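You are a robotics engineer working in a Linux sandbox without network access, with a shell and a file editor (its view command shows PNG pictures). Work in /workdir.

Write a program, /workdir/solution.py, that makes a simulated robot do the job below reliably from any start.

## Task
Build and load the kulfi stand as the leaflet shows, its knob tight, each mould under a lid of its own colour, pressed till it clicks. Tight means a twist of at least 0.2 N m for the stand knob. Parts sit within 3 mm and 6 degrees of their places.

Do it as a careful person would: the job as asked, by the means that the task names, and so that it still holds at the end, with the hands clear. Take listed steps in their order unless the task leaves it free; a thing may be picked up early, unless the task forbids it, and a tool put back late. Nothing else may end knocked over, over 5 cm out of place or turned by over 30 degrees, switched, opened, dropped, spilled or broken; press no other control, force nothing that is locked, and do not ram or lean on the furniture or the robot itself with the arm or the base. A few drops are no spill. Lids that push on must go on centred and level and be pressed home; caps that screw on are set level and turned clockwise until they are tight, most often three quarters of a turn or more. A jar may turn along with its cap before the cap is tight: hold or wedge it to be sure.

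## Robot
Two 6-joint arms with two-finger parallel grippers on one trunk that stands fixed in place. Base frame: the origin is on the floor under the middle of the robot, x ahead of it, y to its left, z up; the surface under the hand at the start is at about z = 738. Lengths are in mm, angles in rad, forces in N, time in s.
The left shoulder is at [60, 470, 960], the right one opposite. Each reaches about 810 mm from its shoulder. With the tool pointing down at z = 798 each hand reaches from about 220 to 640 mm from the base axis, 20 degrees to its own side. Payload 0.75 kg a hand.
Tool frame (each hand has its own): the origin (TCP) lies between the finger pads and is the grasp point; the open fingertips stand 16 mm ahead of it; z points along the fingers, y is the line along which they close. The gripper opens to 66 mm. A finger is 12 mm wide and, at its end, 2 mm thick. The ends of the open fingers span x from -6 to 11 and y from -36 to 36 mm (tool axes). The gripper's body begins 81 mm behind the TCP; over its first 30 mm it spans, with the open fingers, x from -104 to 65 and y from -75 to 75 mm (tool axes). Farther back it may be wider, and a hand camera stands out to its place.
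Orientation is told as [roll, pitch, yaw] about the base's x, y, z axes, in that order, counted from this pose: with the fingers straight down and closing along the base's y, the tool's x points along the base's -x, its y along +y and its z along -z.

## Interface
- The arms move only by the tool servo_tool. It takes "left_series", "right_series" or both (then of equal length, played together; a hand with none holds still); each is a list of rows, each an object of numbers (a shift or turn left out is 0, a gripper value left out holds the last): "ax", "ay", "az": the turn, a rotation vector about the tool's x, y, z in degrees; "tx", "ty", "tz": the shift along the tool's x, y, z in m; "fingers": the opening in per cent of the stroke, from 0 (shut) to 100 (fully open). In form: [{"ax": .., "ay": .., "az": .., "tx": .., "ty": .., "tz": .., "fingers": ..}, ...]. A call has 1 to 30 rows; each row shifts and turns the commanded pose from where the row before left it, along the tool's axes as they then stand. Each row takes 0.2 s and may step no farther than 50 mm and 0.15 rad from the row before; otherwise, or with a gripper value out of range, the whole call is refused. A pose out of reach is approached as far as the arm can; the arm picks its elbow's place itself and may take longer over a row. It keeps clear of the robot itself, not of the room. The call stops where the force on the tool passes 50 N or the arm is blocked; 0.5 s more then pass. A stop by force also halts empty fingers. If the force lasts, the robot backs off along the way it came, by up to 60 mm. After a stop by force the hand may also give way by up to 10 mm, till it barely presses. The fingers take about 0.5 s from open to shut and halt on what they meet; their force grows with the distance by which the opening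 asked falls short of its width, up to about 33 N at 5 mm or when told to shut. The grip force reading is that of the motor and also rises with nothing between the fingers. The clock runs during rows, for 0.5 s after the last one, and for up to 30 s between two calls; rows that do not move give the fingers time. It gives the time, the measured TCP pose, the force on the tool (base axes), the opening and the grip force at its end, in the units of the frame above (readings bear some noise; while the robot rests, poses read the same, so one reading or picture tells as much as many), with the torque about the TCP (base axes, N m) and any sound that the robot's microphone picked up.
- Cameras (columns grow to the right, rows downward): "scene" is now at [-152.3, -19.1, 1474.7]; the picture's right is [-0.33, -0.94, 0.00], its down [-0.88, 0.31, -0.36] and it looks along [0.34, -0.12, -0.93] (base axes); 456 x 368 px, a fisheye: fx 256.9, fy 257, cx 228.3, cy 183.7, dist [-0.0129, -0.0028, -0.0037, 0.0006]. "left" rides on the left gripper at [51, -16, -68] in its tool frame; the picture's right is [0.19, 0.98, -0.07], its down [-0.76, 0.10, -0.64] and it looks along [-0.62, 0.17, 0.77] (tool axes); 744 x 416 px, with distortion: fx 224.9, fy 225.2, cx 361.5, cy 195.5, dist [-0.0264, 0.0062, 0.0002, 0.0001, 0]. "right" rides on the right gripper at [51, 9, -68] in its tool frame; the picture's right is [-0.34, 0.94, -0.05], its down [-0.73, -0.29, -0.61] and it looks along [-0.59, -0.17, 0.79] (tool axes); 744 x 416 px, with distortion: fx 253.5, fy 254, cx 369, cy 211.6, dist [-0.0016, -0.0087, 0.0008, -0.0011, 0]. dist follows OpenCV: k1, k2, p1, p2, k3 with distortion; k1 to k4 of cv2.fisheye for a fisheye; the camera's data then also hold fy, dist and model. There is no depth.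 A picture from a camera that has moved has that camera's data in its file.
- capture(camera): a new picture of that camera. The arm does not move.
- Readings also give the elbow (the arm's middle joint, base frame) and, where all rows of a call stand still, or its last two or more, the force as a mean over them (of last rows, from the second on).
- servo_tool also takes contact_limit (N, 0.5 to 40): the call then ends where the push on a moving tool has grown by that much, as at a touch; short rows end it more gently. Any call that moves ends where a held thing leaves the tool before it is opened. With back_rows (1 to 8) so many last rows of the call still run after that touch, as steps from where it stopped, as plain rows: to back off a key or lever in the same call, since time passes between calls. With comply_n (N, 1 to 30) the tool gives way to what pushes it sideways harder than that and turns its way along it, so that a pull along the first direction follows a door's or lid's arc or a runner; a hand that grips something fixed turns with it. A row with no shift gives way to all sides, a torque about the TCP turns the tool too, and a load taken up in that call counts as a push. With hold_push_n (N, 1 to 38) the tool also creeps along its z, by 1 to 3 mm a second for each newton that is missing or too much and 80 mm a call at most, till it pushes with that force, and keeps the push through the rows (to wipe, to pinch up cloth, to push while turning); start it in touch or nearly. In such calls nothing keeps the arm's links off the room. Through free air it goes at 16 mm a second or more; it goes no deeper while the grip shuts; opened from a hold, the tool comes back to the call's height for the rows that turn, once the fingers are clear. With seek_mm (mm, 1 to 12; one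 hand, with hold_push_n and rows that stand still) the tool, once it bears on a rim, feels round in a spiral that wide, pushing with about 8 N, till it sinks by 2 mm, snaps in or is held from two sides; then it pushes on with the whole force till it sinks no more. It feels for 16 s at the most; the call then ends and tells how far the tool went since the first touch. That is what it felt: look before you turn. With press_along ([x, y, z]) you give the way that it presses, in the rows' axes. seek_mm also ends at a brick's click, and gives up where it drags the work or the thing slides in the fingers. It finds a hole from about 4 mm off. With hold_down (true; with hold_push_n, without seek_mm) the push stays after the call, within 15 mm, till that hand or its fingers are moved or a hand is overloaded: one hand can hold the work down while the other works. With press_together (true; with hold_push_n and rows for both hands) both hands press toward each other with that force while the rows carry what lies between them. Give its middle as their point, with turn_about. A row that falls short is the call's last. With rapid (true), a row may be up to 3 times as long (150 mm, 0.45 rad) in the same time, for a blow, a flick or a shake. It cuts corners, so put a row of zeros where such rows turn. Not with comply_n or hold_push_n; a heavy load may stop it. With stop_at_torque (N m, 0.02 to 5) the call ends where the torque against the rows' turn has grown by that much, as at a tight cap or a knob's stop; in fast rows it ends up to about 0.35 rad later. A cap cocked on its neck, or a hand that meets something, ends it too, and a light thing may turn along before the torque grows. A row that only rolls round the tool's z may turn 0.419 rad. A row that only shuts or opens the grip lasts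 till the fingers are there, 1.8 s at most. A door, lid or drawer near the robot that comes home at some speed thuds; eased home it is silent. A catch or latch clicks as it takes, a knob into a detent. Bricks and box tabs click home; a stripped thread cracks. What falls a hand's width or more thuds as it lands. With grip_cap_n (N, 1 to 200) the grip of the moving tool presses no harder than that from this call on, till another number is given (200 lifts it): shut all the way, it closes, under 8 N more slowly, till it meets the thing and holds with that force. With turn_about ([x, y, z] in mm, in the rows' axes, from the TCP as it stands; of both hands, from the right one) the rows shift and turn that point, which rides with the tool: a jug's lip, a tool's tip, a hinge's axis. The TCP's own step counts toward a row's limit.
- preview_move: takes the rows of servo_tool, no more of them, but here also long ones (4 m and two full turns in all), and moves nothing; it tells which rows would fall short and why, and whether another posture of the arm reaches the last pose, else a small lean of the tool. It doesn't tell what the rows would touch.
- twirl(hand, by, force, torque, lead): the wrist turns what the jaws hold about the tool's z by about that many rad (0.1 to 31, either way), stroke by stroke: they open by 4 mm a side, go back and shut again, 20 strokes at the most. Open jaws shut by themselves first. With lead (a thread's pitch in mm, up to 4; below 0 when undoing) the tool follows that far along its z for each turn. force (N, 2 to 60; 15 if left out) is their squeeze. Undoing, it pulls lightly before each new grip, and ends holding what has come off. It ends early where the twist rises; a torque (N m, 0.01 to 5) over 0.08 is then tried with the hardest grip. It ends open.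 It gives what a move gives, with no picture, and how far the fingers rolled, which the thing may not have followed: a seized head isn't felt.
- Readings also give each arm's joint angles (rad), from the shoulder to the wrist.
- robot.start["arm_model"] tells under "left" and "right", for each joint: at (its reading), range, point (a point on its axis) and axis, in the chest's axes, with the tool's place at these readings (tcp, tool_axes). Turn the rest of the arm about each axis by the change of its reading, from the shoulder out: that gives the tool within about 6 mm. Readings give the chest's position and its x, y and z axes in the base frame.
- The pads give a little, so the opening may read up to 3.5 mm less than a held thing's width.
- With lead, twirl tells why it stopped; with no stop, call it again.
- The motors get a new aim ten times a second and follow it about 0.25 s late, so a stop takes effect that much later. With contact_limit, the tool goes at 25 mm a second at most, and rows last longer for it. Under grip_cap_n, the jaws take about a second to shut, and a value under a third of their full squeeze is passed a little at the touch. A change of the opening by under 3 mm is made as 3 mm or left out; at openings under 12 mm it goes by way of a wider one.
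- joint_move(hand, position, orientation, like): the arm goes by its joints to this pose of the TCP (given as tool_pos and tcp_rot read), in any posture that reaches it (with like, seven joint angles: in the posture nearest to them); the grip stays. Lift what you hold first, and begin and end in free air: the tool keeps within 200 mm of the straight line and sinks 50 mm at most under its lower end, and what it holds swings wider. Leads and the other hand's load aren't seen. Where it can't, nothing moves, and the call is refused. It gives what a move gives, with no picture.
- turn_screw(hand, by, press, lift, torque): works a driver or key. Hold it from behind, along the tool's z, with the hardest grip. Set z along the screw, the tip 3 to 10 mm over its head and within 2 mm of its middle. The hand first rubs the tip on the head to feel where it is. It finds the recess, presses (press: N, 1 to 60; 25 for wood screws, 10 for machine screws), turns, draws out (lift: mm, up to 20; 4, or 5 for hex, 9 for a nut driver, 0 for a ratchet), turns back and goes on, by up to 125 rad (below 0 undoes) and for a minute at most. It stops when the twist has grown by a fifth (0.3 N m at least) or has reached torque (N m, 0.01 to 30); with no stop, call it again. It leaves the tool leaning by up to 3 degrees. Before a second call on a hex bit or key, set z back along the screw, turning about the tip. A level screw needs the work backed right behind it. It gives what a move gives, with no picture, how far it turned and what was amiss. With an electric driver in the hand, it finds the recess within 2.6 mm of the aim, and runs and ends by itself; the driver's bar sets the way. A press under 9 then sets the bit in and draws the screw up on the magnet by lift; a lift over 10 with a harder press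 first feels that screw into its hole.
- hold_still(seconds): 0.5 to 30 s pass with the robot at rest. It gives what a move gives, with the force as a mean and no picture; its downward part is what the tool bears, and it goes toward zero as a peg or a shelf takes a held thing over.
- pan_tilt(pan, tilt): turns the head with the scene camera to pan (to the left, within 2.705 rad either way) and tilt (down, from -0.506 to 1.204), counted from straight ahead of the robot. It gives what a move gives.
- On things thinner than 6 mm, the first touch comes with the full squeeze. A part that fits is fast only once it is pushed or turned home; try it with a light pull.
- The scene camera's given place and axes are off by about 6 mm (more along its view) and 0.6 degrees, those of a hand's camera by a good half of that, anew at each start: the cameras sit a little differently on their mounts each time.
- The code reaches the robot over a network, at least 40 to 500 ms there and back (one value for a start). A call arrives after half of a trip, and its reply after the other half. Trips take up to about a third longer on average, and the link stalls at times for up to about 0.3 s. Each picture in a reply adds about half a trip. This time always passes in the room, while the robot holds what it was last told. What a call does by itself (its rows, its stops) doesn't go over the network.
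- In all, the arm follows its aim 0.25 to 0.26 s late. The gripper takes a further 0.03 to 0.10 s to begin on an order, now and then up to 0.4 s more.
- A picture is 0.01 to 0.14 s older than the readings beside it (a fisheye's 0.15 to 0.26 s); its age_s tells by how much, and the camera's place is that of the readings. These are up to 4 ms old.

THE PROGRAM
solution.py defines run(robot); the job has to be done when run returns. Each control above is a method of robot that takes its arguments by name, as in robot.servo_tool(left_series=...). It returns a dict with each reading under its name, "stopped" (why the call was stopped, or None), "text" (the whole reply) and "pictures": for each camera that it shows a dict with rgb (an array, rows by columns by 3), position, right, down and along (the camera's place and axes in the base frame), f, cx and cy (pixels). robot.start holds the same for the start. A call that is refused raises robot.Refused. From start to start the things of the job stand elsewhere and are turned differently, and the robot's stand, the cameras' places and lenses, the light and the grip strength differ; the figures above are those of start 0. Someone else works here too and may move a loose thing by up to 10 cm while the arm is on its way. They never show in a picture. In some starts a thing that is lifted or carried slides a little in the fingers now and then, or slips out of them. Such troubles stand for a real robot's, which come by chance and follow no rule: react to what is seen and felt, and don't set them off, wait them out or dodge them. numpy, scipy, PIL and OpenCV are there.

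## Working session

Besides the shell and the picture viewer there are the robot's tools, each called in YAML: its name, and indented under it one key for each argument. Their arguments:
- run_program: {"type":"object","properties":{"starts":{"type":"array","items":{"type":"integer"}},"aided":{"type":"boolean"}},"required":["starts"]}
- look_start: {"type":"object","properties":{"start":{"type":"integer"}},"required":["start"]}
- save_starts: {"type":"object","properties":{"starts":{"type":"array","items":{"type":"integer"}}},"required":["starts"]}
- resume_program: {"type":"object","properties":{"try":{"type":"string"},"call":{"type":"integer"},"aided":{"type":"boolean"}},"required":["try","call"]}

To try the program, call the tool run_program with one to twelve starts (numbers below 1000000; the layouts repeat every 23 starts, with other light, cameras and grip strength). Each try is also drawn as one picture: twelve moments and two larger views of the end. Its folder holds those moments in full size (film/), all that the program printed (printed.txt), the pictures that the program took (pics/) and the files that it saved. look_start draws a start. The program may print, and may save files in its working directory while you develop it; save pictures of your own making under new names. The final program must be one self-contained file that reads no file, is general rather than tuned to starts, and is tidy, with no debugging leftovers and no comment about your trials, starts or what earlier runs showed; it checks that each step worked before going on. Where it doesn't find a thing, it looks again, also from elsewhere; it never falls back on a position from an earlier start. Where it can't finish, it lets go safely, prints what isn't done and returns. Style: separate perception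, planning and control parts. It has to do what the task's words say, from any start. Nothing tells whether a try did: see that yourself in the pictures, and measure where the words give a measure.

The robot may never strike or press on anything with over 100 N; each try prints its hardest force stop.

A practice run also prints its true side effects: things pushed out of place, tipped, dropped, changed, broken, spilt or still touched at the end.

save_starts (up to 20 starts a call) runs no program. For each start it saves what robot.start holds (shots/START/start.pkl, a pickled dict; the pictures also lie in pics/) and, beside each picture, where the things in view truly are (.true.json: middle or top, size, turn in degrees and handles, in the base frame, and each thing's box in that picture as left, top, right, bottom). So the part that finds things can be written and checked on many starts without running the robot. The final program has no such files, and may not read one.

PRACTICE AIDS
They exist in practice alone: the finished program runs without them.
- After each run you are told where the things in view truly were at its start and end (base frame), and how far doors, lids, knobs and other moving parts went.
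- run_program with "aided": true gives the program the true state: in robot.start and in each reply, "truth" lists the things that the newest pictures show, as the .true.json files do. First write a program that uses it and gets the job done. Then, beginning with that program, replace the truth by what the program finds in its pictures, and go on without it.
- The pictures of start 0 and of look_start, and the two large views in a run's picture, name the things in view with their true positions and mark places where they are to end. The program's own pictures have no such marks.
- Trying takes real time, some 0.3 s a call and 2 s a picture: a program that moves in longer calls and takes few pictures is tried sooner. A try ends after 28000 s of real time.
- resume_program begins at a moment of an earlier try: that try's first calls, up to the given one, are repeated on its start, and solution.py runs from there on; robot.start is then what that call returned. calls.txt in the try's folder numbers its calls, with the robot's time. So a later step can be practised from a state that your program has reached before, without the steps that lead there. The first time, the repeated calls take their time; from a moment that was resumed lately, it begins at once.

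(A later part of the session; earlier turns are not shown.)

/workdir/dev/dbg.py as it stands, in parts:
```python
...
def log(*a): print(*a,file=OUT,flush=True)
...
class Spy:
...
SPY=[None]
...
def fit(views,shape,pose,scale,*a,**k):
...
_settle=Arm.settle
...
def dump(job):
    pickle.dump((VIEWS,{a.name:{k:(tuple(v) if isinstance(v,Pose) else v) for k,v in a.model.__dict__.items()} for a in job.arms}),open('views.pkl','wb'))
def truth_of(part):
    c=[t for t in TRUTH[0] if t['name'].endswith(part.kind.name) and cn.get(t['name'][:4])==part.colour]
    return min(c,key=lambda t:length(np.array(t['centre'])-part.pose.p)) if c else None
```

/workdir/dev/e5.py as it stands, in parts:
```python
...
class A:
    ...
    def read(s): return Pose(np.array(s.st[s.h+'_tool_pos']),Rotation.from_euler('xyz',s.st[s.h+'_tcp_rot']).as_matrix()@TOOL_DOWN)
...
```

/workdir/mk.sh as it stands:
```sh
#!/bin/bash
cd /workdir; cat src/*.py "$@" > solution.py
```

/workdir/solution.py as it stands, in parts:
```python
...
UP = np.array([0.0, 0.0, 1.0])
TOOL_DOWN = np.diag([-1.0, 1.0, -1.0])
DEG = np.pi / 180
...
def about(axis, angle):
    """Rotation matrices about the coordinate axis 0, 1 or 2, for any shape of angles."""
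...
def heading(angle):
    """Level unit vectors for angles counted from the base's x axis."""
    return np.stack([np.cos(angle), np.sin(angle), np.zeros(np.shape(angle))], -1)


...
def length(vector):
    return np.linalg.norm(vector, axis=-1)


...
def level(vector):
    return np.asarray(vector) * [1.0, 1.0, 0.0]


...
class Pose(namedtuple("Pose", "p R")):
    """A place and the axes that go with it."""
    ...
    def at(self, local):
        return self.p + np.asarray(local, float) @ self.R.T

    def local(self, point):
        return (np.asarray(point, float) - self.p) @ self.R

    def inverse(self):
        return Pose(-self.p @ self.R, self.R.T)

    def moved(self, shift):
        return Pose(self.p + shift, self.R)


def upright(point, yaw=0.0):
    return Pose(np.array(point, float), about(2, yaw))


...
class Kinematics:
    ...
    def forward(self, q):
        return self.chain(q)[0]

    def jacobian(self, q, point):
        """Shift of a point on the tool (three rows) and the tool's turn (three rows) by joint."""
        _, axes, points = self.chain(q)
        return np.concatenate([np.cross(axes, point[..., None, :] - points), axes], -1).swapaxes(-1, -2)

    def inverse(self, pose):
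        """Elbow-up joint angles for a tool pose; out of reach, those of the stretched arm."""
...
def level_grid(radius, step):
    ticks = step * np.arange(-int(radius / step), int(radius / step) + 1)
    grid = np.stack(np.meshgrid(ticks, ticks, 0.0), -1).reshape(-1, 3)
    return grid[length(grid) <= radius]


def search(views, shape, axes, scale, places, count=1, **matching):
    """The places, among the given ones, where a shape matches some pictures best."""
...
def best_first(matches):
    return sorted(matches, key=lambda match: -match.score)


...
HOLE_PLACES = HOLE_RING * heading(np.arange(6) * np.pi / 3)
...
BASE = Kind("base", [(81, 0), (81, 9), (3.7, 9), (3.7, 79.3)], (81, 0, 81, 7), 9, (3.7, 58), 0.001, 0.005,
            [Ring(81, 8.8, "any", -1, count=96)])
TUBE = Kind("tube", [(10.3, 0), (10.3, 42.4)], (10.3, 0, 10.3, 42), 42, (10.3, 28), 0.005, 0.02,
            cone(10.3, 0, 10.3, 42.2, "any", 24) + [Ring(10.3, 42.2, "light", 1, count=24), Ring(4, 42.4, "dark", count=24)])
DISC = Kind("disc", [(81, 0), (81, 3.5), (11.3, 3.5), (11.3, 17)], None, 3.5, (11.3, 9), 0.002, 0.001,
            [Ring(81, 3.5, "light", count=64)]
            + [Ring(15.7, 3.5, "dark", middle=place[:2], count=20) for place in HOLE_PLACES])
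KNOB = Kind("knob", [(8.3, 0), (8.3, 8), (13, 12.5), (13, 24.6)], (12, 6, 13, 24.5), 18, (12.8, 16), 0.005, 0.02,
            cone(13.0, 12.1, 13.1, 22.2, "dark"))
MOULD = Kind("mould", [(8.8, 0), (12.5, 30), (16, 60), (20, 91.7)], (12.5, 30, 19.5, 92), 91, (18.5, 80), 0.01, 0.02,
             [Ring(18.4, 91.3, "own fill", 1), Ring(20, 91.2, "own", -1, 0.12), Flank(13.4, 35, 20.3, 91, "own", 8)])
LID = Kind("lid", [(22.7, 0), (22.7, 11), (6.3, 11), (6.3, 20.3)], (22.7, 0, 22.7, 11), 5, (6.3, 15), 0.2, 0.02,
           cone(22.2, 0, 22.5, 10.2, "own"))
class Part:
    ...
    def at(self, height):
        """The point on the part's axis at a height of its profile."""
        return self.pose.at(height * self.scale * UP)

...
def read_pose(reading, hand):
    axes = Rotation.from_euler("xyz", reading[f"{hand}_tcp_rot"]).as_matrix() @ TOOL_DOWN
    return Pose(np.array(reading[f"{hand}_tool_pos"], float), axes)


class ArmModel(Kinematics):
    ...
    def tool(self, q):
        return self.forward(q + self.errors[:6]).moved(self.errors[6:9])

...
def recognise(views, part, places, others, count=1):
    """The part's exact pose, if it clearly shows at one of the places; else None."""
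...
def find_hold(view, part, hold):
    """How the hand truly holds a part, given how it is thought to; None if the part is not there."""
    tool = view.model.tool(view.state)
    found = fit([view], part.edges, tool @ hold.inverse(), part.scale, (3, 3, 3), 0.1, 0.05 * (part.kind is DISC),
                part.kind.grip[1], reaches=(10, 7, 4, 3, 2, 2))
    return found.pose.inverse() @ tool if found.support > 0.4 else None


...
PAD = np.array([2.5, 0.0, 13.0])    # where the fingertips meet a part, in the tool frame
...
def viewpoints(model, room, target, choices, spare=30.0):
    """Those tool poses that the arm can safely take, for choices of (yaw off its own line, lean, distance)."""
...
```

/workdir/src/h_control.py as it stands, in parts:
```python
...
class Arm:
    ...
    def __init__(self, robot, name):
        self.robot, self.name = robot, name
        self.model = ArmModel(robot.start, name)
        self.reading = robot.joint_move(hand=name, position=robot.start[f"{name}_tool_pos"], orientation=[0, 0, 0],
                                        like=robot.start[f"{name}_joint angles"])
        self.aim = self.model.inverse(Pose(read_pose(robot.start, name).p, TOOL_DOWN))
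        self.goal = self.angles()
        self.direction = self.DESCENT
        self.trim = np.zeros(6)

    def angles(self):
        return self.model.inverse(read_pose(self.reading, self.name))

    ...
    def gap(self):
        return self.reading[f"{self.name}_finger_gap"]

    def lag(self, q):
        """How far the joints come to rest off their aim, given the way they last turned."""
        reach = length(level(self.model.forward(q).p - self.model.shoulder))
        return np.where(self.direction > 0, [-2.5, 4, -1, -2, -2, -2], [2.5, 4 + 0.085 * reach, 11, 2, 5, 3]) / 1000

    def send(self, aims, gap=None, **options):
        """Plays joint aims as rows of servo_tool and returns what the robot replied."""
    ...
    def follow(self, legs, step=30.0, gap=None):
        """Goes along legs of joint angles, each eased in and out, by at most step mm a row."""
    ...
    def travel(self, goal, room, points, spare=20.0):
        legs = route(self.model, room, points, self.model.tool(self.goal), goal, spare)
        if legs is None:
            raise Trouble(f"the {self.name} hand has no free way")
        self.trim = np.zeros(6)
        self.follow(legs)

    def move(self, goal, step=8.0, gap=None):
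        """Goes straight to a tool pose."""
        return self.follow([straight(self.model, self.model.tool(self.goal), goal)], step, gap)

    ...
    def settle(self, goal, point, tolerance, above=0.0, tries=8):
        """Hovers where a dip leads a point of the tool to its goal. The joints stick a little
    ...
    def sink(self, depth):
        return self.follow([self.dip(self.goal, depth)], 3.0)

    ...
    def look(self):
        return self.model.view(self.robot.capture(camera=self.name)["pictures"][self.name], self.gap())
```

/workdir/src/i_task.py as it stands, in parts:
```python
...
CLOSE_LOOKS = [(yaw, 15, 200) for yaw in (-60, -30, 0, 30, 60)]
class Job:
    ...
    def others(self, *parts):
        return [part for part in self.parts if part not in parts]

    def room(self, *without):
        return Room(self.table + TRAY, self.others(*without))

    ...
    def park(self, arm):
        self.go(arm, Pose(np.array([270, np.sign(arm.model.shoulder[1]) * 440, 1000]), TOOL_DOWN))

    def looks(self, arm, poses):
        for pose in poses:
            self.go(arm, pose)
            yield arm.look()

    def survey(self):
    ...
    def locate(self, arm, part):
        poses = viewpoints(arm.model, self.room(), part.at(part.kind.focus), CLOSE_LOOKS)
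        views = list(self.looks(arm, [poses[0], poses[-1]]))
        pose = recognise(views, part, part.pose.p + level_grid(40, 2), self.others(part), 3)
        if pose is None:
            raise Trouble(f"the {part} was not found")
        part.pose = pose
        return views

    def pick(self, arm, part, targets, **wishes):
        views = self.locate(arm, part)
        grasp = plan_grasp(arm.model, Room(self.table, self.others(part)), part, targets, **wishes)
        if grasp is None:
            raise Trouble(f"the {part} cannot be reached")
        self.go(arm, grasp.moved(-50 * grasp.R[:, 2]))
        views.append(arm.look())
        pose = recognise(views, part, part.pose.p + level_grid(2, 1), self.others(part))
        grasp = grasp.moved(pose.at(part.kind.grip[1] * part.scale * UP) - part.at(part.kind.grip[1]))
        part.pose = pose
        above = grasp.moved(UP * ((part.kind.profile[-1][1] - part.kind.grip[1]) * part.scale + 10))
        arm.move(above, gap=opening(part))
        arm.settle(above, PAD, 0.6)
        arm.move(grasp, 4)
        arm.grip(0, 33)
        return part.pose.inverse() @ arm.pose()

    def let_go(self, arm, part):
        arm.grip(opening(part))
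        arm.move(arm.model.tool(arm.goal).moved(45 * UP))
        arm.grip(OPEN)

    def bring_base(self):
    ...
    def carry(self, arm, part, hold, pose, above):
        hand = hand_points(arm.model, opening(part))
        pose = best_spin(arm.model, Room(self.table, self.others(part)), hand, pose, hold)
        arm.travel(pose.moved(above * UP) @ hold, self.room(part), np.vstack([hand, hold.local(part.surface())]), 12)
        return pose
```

```bash
cd /workdir
python - <<'E'
f='src/h_control.py';s=open(f).read()
s=s.replace("np.where(self.direction > 0, [-2.5, 4, -1, -2, -2, -2], [2.5, 4 + 0.085 * reach, 11, 2, 5, 3])","np.where(self.direction > 0, [-2, 6, 2, -3, -3, -2], [2, 4 + 0.085 * reach, 12, 3, 3, 3])")
s=s.replace('''        self.reading = robot.joint_move(hand=name, position=robot.start[f"{name}_tool_pos"], orientation=[0, 0, 0],
                                        like=robot.start[f"{name}_joint angles"])
        self.aim = self.model.inverse(Pose(read_pose(robot.start, name).p, TOOL_DOWN))
        self.goal = self.angles()
        self.direction = self.DESCENT
        self.trim = np.zeros(6)
''','''        self.reading = robot.start
        self.aim = self.goal = self.angles()
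        self.direction = self.DESCENT
        self.trim = np.zeros(6)
        self.anchor()

    def anchor(self):
        """Gives the aim as an absolute pose, so that the steps that follow start from a known one."""
        pose = self.model.forward(self.aim)
        self.reading = self.robot.joint_move(
            hand=self.name, position=pose.p.tolist(), like=self.reading[f"{self.name}_joint angles"],
            orientation=Rotation.from_matrix(pose.R @ TOOL_DOWN).as_euler("xyz").tolist())
''')
s=s.replace('''        self.follow(legs)
''','''        self.follow(legs)
        self.anchor()
''')
open(f,'w').write(s)
f='src/i_task.py';s=open(f).read()
s=s.replace('''        pose = recognise(views, part, part.pose.p + level_grid(2, 1), self.others(part))
''','''        if recognise(views[-1:], part, part.pose.p + level_grid(2, 1), self.others(part)) is None:
            return self.pick(arm, part, targets, **wishes)
        pose = recognise(views, part, part.pose.p + level_grid(2, 1), self.others(part))
''').replace('level_grid(40, 2)','level_grid(120, 2.5)')
open(f,'w').write(s)
E
cat > dev/e8.py <<'E'
def peck(arm,part,hold,entry,off,deep=4.5):
    foot=hold.local(np.zeros(3))
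    _settle(arm,entry.moved(off)@hold,foot,.6,5,6)
    q=arm.angles();J=arm.model.jacobian(q,arm.model.forward(q).at(foot))[:3,1]
    m=arm.pose().at(foot)-entry.p;m0=m-J*m[2]/J[2]
    arm.sink(m[2]+deep);m1=arm.pose().at(foot)-entry.p
    log('peck #%d'%SPY[0].n,part,'aim',off@entry.R,'est',m0@entry.R,'after',m1@entry.R,'lag',((arm.angles()-arm.goal)*1e3).round())
    return m1
def state(tag,arm,hold,entry): log(tag,'#%d'%SPY[0].n,(arm.pose().at(hold.local(np.zeros(3)))-entry.p)@entry.R,'lag',((arm.angles()-arm.aim)*1e3).round(),'gap',arm.gap(),'M',arm.reading[arm.name+'_moment'][2],'F',arm.reading[arm.name+'_contact_force'])
def run(robot):
    job=Job(Spy(robot))
    try:
        job.survey();log('surveyed',time.time()-T0)
        job.robot.capture(camera='scene');t=truth_of(job.part(TUBE));job.part(TUBE).pose=upright(t['centre'][:2]+[t['foot_top_z'][0]])
        job.bring_base();base=job.part(BASE);arm=job.right;z=9;u=base.scale
        for part in (job.part(TUBE),job.part(DISC),job.part(KNOB)):
            log('==',part,SPY[0].n)
            entry=upright(base.at(79.3))
            hold=job.pick(arm,part,[entry]);home=arm.model.tool(arm.goal);log('gap',arm.gap(),'lean',np.arccos(-home.R[2,2])/DEG,'q',arm.goal)
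            entry=job.carry(arm,part,hold,entry,15)
            v=arm.look();hold=find_hold(v,part,hold) or hold;foot=hold.local(np.zeros(3))
            if part.kind is KNOB: break
            for k in range(9):
                if peck(arm,part,hold,entry,heading(k*2.4)*.4*np.sqrt(k),7)[2]<-2.8: break
                arm.sink(-12)
            seat=Pose(base.at(z),entry.R);arm.move(seat.moved(-3*UP)@hold,4);state('seated',arm,hold,seat)
            part.pose=seat;job.let_go(arm,part);z+=part.kind.profile[-1][1]
        peck(arm,part,hold,entry,np.zeros(3),6);find_hold(arm.look(),part,hold)
        for k in range(1,5):
            arm.follow([[arm.model.angles(entry.moved(-6*UP)@upright(np.zeros(3),-a)@hold) for a in np.linspace(k-1,k,6)*.55]],12);state('turn',arm,hold,entry)
        arm.look()
        for k in range(6):
            arm.reading=job.robot.twirl(hand='right',by=6.3,force=20,torque=.35,lead=1.5);state('twirl',arm,hold,entry)
            if 'twist' in arm.reading['text']: break
        arm.look();arm.aim=arm.goal=arm.angles();part.pose=upright(base.at(z));job.let_go(arm,part);job.park(arm)
        arm=job.left;disc=job.part(DISC)
        V=list(job.looks(arm,viewpoints(arm.model,job.room(),disc.pose.p,CLOSE_LOOKS)[::4]))
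        disc.pose=best_first(search(V,disc.edges,about(2,y),u,disc.pose.p+level_grid(6,2))[0] for y in np.arange(15)*4*DEG)[0].pose
        disc.pose=fit(V,disc.edges,disc.pose,u,(5,5,5),.01,.1).pose
        for i,colour in enumerate(('yellow','green')):
            near=lambda k:min((p for p in job.parts if p.kind is k and p.colour==colour),key=lambda p:length(p.pose.p-[300,300,0]))
            mould,lid=near(MOULD),near(LID);part=mould;log('==',part,SPY[0].n)
            seat=upright(level(disc.pose.at(HOLE_PLACES[3*i]*u))+UP*base.at(9)[2])
            hold=job.pick(arm,part,[seat]);seat=job.carry(arm,part,hold,seat,65*u);hold=find_hold(arm.look(),part,hold) or hold
            arm.settle(seat@hold,PAD,1,30);arm.move(seat.moved(-4*UP)@hold,4);state('seated',arm,hold,seat);part.pose=seat;job.let_go(arm,part)
            V=list(job.looks(arm,viewpoints(arm.model,job.room(),part.at(90),CLOSE_LOOKS)[::4]))
            part.pose=fit(V,part.edges,part.pose,u,(3,3,5),.05,0,90,reaches=(8,5,3,2,2),cover=job.others(part)).pose;log(truth_of(part),truth_of(base))
            part=lid;log('==',part,SPY[0].n);entry=Pose(mould.at(91.7),mould.pose.R)
            hold=job.pick(arm,part,[entry]);entry=job.carry(arm,part,hold,entry,15);hold=find_hold(arm.look(),part,hold) or hold
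            for k in range(10)[::-1]:
                peck(arm,part,hold,entry,heading(k*2.4)*3*np.sqrt(k/9),7)
                if k: arm.sink(-12)
            a=arm.aim;J=arm.model.jacobian(a,arm.model.forward(a).at(PAD))[:3]
            for F in (4,8,12,16,22,28,34):
                tx=arm.send(np.linspace(arm.aim,a-J[2]*F/arm.STIFFNESS,4));state('press %d'%F,arm,hold,entry)
                if 'click' in tx: break
            arm.look();arm.goal=arm.angles();arm.send([a,arm.goal-[0,.02,.005,0,0,0]]);part.pose=entry.moved(-8*UP);job.let_go(arm,part);arm.look();log(truth_of(part),truth_of(mould))
    except Exception: log(traceback.format_exc())
    dump(job)
E
./mk.sh dev/dbg.py dev/e8.py; python -m py_compile solution.py
```

```text
(no output)
```

run_program:
  starts: [9,12]
  aided: true

```text
start 9: the program ran to its end; ended at 482 s after 186 calls; force stops 0; side effects: the hand isn't clear of kulfi base; picture: runs/017_start9/film.png
truly, at the start (base frame, mm): kulfi stand base middle [470.0, 22.0, 786.0], turned -99.0 degrees; spacer tube middle [438.0, -325.0, 775.0], turned -62.0 degrees; mould holder disc middle [553.0, -266.0, 763.0], turned 160.0 degrees; pistachio kulfi mould middle [634.0, 346.0, 799.0], turned 69.0 degrees; mango kulfi mould middle [559.0, 287.0, 799.0], turned -170.0 degrees; rose kulfi mould middle [613.0, 208.0, 799.0], turned -102.0 degrees; pistachio kulfi mould middle [549.0, 218.0, 799.0], turned -121.0 degrees; mango kulfi mould middle [570.0, 355.0, 799.0], turned 100.0 degrees; rose kulfi mould middle [623.0, 277.0, 799.0], turned 146.0 degrees; stand knob middle [379.0, -231.0, 766.0], turned -69.0 degrees; green mould lid middle [399.0, 376.0, 761.0], turned 144.0 degrees; yellow mould lid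 middle [494.0, 229.0, 764.0], turned 14.0 degrees; pink mould lid middle [490.0, 287.0, 764.0], turned 22.0 degrees; green mould lid middle [496.0, 357.0, 764.0], turned -115.0 degrees; yellow mould lid middle [405.0, 180.0, 761.0], turned -25.0 degrees; pink mould lid middle [429.0, 304.0, 764.0], turned -1.0 degrees
truly, at the end (base frame, mm): kulfi stand base middle [307.0, 38.0, 786.0], turned -95.0 degrees; spacer tube middle [306.0, 38.0, 777.0], turned -24.0 degrees; mould holder disc middle [361.0, 126.0, 763.0], turned -150.0 degrees; pistachio kulfi mould middle [634.0, 346.0, 799.0], turned 69.0 degrees; mango kulfi mould middle [559.0, 287.0, 799.0], turned -170.0 degrees; rose kulfi mould middle [613.0, 208.0, 799.0], turned -102.0 degrees; pistachio kulfi mould middle [549.0, 218.0, 799.0], turned -121.0 degrees; mango kulfi mould middle [570.0, 355.0, 799.0], turned 100.0 degrees; rose kulfi mould middle [623.0, 277.0, 799.0], turned 146.0 degrees; stand knob middle [379.0, -231.0, 766.0], turned -69.0 degrees; green mould lid middle [399.0, 376.0, 761.0], turned 144.0 degrees; yellow mould lid middle [494.0, 229.0, 764.0], turned 14.0 degrees; pink mould lid middle [490.0, 287.0, 764.0], turned 22.0 degrees; green mould lid middle [496.0, 357.0, 764.0], turned -115.0 degrees; yellow mould lid middle [428.0, 199.0, 764.0], turned -37.0 degrees; pink mould lid middle [429.0, 304.0, 764.0], turned -1.0 degrees

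start 12: the program ran to its end; ended at 710 s after 253 calls; force stops 1, the hardest at 50 N; side effects: kulfi mould0 is still touched; picture: runs/017_start12/film.png
truly, at the start (base frame, mm): kulfi stand base middle [480.0, 103.0, 793.0], turned -61.0 degrees; spacer tube middle [458.0, -117.0, 780.0], turned 38.0 degrees; mould holder disc middle [628.0, -136.0, 766.0], turned 5.0 degrees; pistachio kulfi mould middle [635.0, 443.0, 808.0], turned 114.0 degrees; rose kulfi mould middle [621.0, 284.0, 808.0], turned -41.0 degrees; mango kulfi mould middle [554.0, 370.0, 808.0], turned 95.0 degrees; pistachio kulfi mould middle [547.0, 290.0, 808.0], turned -34.0 degrees; rose kulfi mould middle [628.0, 364.0, 808.0], turned 58.0 degrees; mango kulfi mould middle [561.0, 450.0, 808.0], turned 129.0 degrees; stand knob middle [441.0, -178.0, 770.0], turned -148.0 degrees; green mould lid middle [408.0, 512.0, 766.0], turned -1.0 degrees; pink mould lid middle [488.0, 378.0, 768.0], turned -51.0 degrees; yellow mould lid middle [470.0, 309.0, 768.0], turned 147.0 degrees; green mould lid middle [496.0, 446.0, 768.0], turned -103.0 degrees; pink mould lid middle [412.0, 369.0, 768.0], turned -75.0 degrees; yellow mould lid middle [400.0, 293.0, 768.0], turned -168.0 degrees
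truly, at the end (base frame, mm): kulfi stand base middle [349.0, 57.0, 793.0], turned -54.0 degrees; spacer tube middle [349.0, 56.0, 782.0], turned 61.0 degrees; mould holder disc middle [349.0, 57.0, 817.0], turned 43.0 degrees; pistachio kulfi mould middle [635.0, 443.0, 808.0], turned 114.0 degrees; rose kulfi mould middle [621.0, 284.0, 808.0], turned -41.0 degrees; mango kulfi mould middle [438.0, 92.0, 853.0], turned 57.0 degrees; pistachio kulfi mould middle [547.0, 290.0, 808.0], turned -34.0 degrees; rose kulfi mould middle [628.0, 364.0, 808.0], turned 58.0 degrees; mango kulfi mould middle [561.0, 450.0, 808.0], turned 129.0 degrees; stand knob middle [374.0, 112.0, 821.0], turned -159.0 degrees; green mould lid middle [408.0, 512.0, 766.0], turned -1.0 degrees; pink mould lid middle [488.0, 378.0, 768.0], turned -51.0 degrees; yellow mould lid middle [470.0, 309.0, 768.0], turned 147.0 degrees; green mould lid middle [496.0, 446.0, 768.0], turned -103.0 degrees; pink mould lid middle [412.0, 369.0, 768.0], turned -75.0 degrees; yellow mould lid middle [400.0, 293.0, 768.0], turned -168.0 degrees
```

```bash
cd /workdir; for s in 9 12; do grep -v "fit recog" runs/017_start$s/out.txt | cut -c1-420 | sed 's/  */ /g'; done
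```

```text
surveyed 91.83988523483276
 settle #84 tries 8 [-0.09 -0.04 1.04] trim [ 1. -2. -5. 1. 5. 2.]
drag [-158.32 13.87 -0. ] 7.1 [ 0.38 2.91 -2.1 -0.74 1.82 -2.67] z -1.1282426332469413
drag [-5.05 -0.96 -0. ] 7.1 [ 7.2 9.65 -12.69 7.69 7.74 1.55] z -1.6116232617598598
drag [ 0.18 -0.48 -0. ] 7.1 [ 7.51 8.59 -9.88 7.43 6.34 1.96] z -1.8194272720787694
== tube 104
 settle #118 tries 2 [ 0.9 -0.05 0.92] trim [ 2. 2. 0. -4. 1. 2.]
gap 19.0 lean 0.1518230232182972 q [ 0.37 0.46 1.87 -0. 0.79 -0.03]
 fit find_hold tube [124] sup 0.96 seen 0.70 p [308.9 34.9 842.6] d [ 0.1 -0.1 0.7] ax [-0.1 -0.5]
peck #126 tube aim [0. 0. 0.] est [ 0.53 -0.12 0. ] after [-1.09 -0.23 -6.55] lag [ 1. -4. 9. -0. -10. 3.]
seated #128 [-0.1 0.41 0.71] lag [-1. -3. 6. -3. 4. -1.] gap 19.0 M 0.0 F [4.8, 8.8, 13.3]
== disc 131
 settle #145 tries 2 [0.08 0.27 0.42] trim [-1. -1. 3. 3. -0. -2.]
gap 21.2 lean 0.018865080214011957 q [ 0.4 0.86 1.18 -0. 1.09 -0.04]
 fit find_hold disc [151] sup 0.87 seen 0.66 p [308.4 35.2 841.2] d [-0.6 0.1 0.3] ax [ 0.2 -0.1]
peck #153 disc aim [0. 0. 0.] est [ 0.01 -0.29 -0. ] after [ 0.25 -0.01 -0.7 ] lag [ -1. -11. 4. 2. -6. 2.]
peck #157 disc aim [0.18 0.35 0. ] est [0.27 0.61 0. ] after [ 0.61 1.29 -0.6 ] lag [ 2. -14. 4. -0. -5. 9.]
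peck #160 disc aim [-0.53 -0.19 0. ] est [-0.21 0.14 0. ] after [-0.12 0.65 -0.71] lag [ 2. -16. 8. -0. -9. 2.]
peck #167 disc aim [ 0.64 -0.26 0. ] est [ 0.33 -0.32 0. ] after [ 0.77 0.29 -0.72] lag [ 0. -18. 15. 2. -15. 7.]
peck #170 disc aim [-0.34 0.72 0. ] est [-0.19 0.78 0. ] after [-0.38 1.37 -0.81] lag [ 0. -18. 13. 3. -12. 4.]
peck #173 disc aim [-0.27 -0.85 0. ] est [ 0.06 -0.83 0. ] after [-0.42 -0.14 -0.71] lag [ 1. -18. 13. -0. -12. 6.]
peck #176 disc aim [0.85 0.49 0. ] est [0.36 0.76 0. ] after [ 0.5 1.67 -0.52] lag [ 1. -22. 20. 2. -17. 8.]
peck #180 disc aim [-1.03 0.23 0. ] est [-0.93 -0.08 0. ] after [-1.23 0.37 -0.8 ] lag [ 0. -17. 8. 0. -8. -3.]
peck #183 disc aim [ 0.65 -0.93 0. ] est [ 0.68 -0.92 0. ] after [ 0.87 -0.51 -0.5 ] lag [ 1. -16. 5. -0. -5. 3.]
seated #185 [10.22 -0.93 26.38] lag [ 0. -36. -12. -2. 5. 0.] gap 21.2 M 0.05 F [5.1, 10.1, 28.1]
 #186 servo_tool: right hand out of reach, approached as far as the arm can: row 1 (row 1: the arm can't take that pose from this posture; short by 0.0 mm and 0.07 rad)
Traceback (most recent call last):
 File "solution.py", line 1255, in run
 part.pose=seat;job.let_go(arm,part);z+=part.kind.profile[-1][1]
 ~~~~~~~~~~^^^^^^^^^^
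 File "solution.py", line 1154, in let_go
 arm.grip(opening(part))
 ~~~~~~~~^^^^^^^^^^^^^^^
 File "solution.py", line 1056, in grip
 self.send([self.aim] * 3, gap, grip_cap_n=force)
 ~~~~~~~~~^^^^^^^^^^^^^^^^^^^^^^^^^^^^^^^^^^^^^^^
 File "solution.py", line 1004, in send
 raise Trouble(f"the {self.name} arm stopped: {self.reading['stopped'] or 'out of reach'}")
<run_path>.Trouble: the right arm stopped: out of reach

surveyed 94.36317086219788
 settle #83 tries 8 [-0.65 1.11 -1.13] trim [ 1. 3. -10. -4. 5. 2.]
drag [-164.12 -64.11 -0. ] 8.2 [ 1.37 -1.36 1.4 -1.28 2.3 6.62] z 0.36422976837513943
drag [-8.81 -1.23 -0. ] 8.2 [ 13.84 8.13 -12.18 7.34 0.68 2.18] z -0.8220024341638918
drag [-0.81 0.41 -0. ] 8.2 [ 14.75 11.14 -18.84 7.97 6.48 0.97] z -0.5288810067879695
== tube 103
 settle #118 tries 3 [-0.03 -0.12 1.01] trim [ 1. 0. 2. -0. 2. 1.]
gap 22.3 lean 15.06490032141164 q [0.7 0.66 1.49 0.04 0.76 0.11]
 fit find_hold tube [123] sup 0.93 seen 0.74 p [367.5 77. 848.6] d [-0.4 -0.1 0.7] ax [-0. -0.1]
peck #130 tube aim [0. 0. 0.] est [0.27 0.57 0. ] after [ -0.94 -0.99 -11.09] lag [-1. 6. -8. 3. 3. 3.]
seated #132 [0.31 0.15 1.01] lag [-2. -1. 9. -3. 7. -3.] gap 22.3 M 0.02 F [2.4, 1.3, 10.7]
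== disc 135
 settle #150 tries 3 [-0.22 -0.43 -0.46] trim [ -1. 4. -20. -1. 11. 1.]
gap 23.2 lean 19.837300634103798 q [0.51 1.16 0.61 0.05 1.06 0.08]
 fit find_hold disc [156] sup 0.71 seen 0.53 p [368.3 78.8 850.9] d [-0.8 0.6 0.3] ax [-0.1 -0.1]
peck #163 disc aim [0. 0. 0.] est [-0.6 -0.42 0. ] after [-0.21 0.87 -1.55] lag [ 2. -8. 9. -1. -12. 1.]
peck #166 disc aim [-0.07 0.39 0. ] est [0.09 0.49 0. ] after [-0.56 0.1 -6.25] lag [-1. -4. 4. 2. -8. -2.]
seated #167 [ 5.34 2.51 19.98] lag [ -4. -14. -13. 1. 20. -5.] gap 23.2 M 0.03 F [1.5, 0.5, 21.6]
== knob 170
 settle #185 tries 3 [-0.45 -0.03 -0.09] trim [ 0. -1. 6. -0. -3. -2.]
gap 28.4 lean 14.995004366206132 q [0.62 0.56 1.75 0.07 0.6 0.02]
 fit find_hold knob [191] sup 0.73 seen 0.58 p [368.7 75.5 850.2] d [-0.9 -1. 3.3] ax [-8.4 -0. ]
peck #198 knob aim [0. 0. 0.] est [-0.36 1.36 0. ] after [-0.1 1.33 3.17] lag [ 0. -21. 11. 5. -9. -3.]
 fit find_hold knob [199] sup 0.77 seen 0.58 p [368.7 77.8 839.6] d [ 0.2 -1.6 1.1] ax [-3.7 2.9]
turn #200 [1.59 1.17 0.86] lag [ -1. 41. 26. -1. -13. -5.] gap 28.4 M 0.03 F [7.4, 13.3, -2.1]
turn #201 [1.34 2.61 0.72] lag [ 0. -6. 29. 2. -18. -2.] gap 28.4 M 0.06 F [1.6, 3.5, 4.1]
turn #202 [-3.39 -0.37 0.34] lag [ 3. -16. 47. -2. -43. 8.] gap 28.4 M 0.02 F [3.2, 6.9, 4.5]
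turn #203 [-18.66 -15.57 -0.11] lag [ -0. -17. 37. -3. -39. -2.] gap 28.4 M 0.1 F [1.3, 1.8, 4.7]
 #205 twirl: fingers rolled: 0.035 / strokes: 2 / stopped: the grip shut on nothing
twirl #205 [-20.48 -23.17 -2.79] lag [ -2. -12. 37. -1. -3. 717.] gap 0.0 M 0.03 F [-2.4, -4.6, 0.4]
 #206 twirl: fingers rolled: 0.0 / strokes: 0 / stopped: the jaws are shut, and hold nothing
twirl #206 [-20.43 -23.25 -2.7 ] lag [ -2. -12. 37. -1. -3. 716.] gap 0.0 M 0.01 F [-2.9, -4.1, -0.6]
 #207 twirl: fingers rolled: 0.0 / strokes: 0 / stopped: the jaws are shut, and hold nothing
twirl #207 [-20.43 -23.25 -2.7 ] lag [ -2. -12. 37. -1. -3. 716.] gap 0.0 M 0.0 F [-2.4, -4.4, 0.2]
 #208 twirl: fingers rolled: 0.0 / strokes: 0 / stopped: the jaws are shut, and hold nothing
twirl #208 [-20.43 -23.25 -2.7 ] lag [ -2. -12. 37. -1. -3. 716.] gap 0.0 M -0.01 F [-2.5, -4.4, 0.2]
 #209 twirl: fingers rolled: 0.0 / strokes: 0 / stopped: the jaws are shut, and hold nothing
twirl #209 [-20.43 -23.25 -2.7 ] lag [ -2. -12. 37. -1. -3. 716.] gap 0.0 M 0.01 F [-2.2, -3.2, -0.1]
 #210 twirl: fingers rolled: 0.0 / strokes: 0 / stopped: the jaws are shut, and hold nothing
twirl #210 [-20.43 -23.25 -2.7 ] lag [ -2. -12. 37. -1. -3. 716.] gap 0.0 M 0.0 F [-2.1, -2.6, -0.3]
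 fit run knob [221, 225] sup 0.11 seen 0.86 p [373.8 79.9 803.1] d [-1. 1.8 -0.4] ax [-0.2 0.5]
== yellow mould 225
 settle #238 tries 1 [0.5 0.19 0.37] trim [0. 0. 0. 0. 0. 0.]
 fit find_hold yellow mould [244] sup 0.68 seen 0.80 p [437.4 95.2 827.2] d [-0.5 -0.6 0.2] ax [0.9 0.8]
 settle #252 tries 8 [ 9.46 -2.06 39.7 ] trim [-0. 79. 30. 2. 5. 2.]
 #253 servo_tool: stops so far: 1, the hardest at 50 N / stopped in row 4 (left hand): the force on the tool passed its limit at 50 N (the readings are from after the stop); the commanded pose is now the measured one
Traceback (most recent call last):
 File "solution.py", line 1273, in run
 arm.settle(seat@hold,PAD,1,30);arm.move(seat.moved(-4*UP)@hold,4);state('seated',arm,hold,seat);part.pose=seat;job.let_go(arm,part)
 ~~~~~~~~^^^^^^^^^^^^^^^^^^^^^^^^^^
 File "solution.py", line 1032, in move
 return self.follow([straight(self.model, self.model.tool(self.goal), goal)], step, gap)
 ~~~~~~~~~~~^^^^^^^^^^^^^^^^^^^^^^^^^^^^^^^^^^^^^^^^^^^^^^^^^^^^^^^^^^^^^^^^^^^^^
 File "solution.py", line 1020, in follow
 return self.send(aims + aims[-1:], gap)
 ~~~~~~~~~^^^^^^^^^^^^^^^^^^^^^^^
 File "solution.py", line 1004, in send
 raise Trouble(f"the {self.name} arm stopped: {self.reading['stopped'] or 'out of reach'}")
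<run_path>.Trouble: the left arm stopped: stopped in row 4 (left hand): the force on the tool passed its limit at 50 N (the readings are from after the stop); the commanded pose is now the measured one
```

```bash
cd /workdir && wc -l src/*.py dev/*.py && cat mk.sh && ls runs | tail -8
```

```text
   165 src/a_geometry.py
   250 src/b_vision.py
   143 src/c_parts.py
   199 src/d_survey.py
    36 src/e_leaflet.py
    23 src/f_tracking.py
   124 src/g_planning.py
   121 src/h_control.py
   122 src/i_task.py
    14 dev/an1.py
     7 dev/an10.py
    17 dev/an11.py
     9 dev/an12.py
    16 dev/an13.py
    23 dev/an2.py
    18 dev/an3.py
    12 dev/an4.py
    24 dev/an5.py
    50 dev/an6.py
    79 dev/an7.py
    43 dev/an8.py
    37 dev/an9.py
    31 dev/cam0.py
    19 dev/common.py
    45 dev/dbg.py
    21 dev/e1.py
    22 dev/e2.py
    41 dev/e3.py
    47 dev/e4.py
    37 dev/e5.py
    29 dev/e6.py
    26 dev/e7.py
    59 dev/e8.py
    18 dev/e9.py
    26 dev/kin0.py
    50 dev/lib0.py
    28 dev/show.py
    19 dev/t1.py
    18 dev/t2.py
    31 dev/t3.py
    31 dev/t4.py
    11 dev/t5.py
     7 dev/t6.py
    14 dev/t7.py
    18 dev/t8.py
    32 dev/t9.py
  2212 total
#!/bin/bash
cd /workdir; cat src/*.py "$@" > solution.py
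012_start9
013_start12
013_start9
014_start9
015_start9
016_start9
017_start12
017_start9
```

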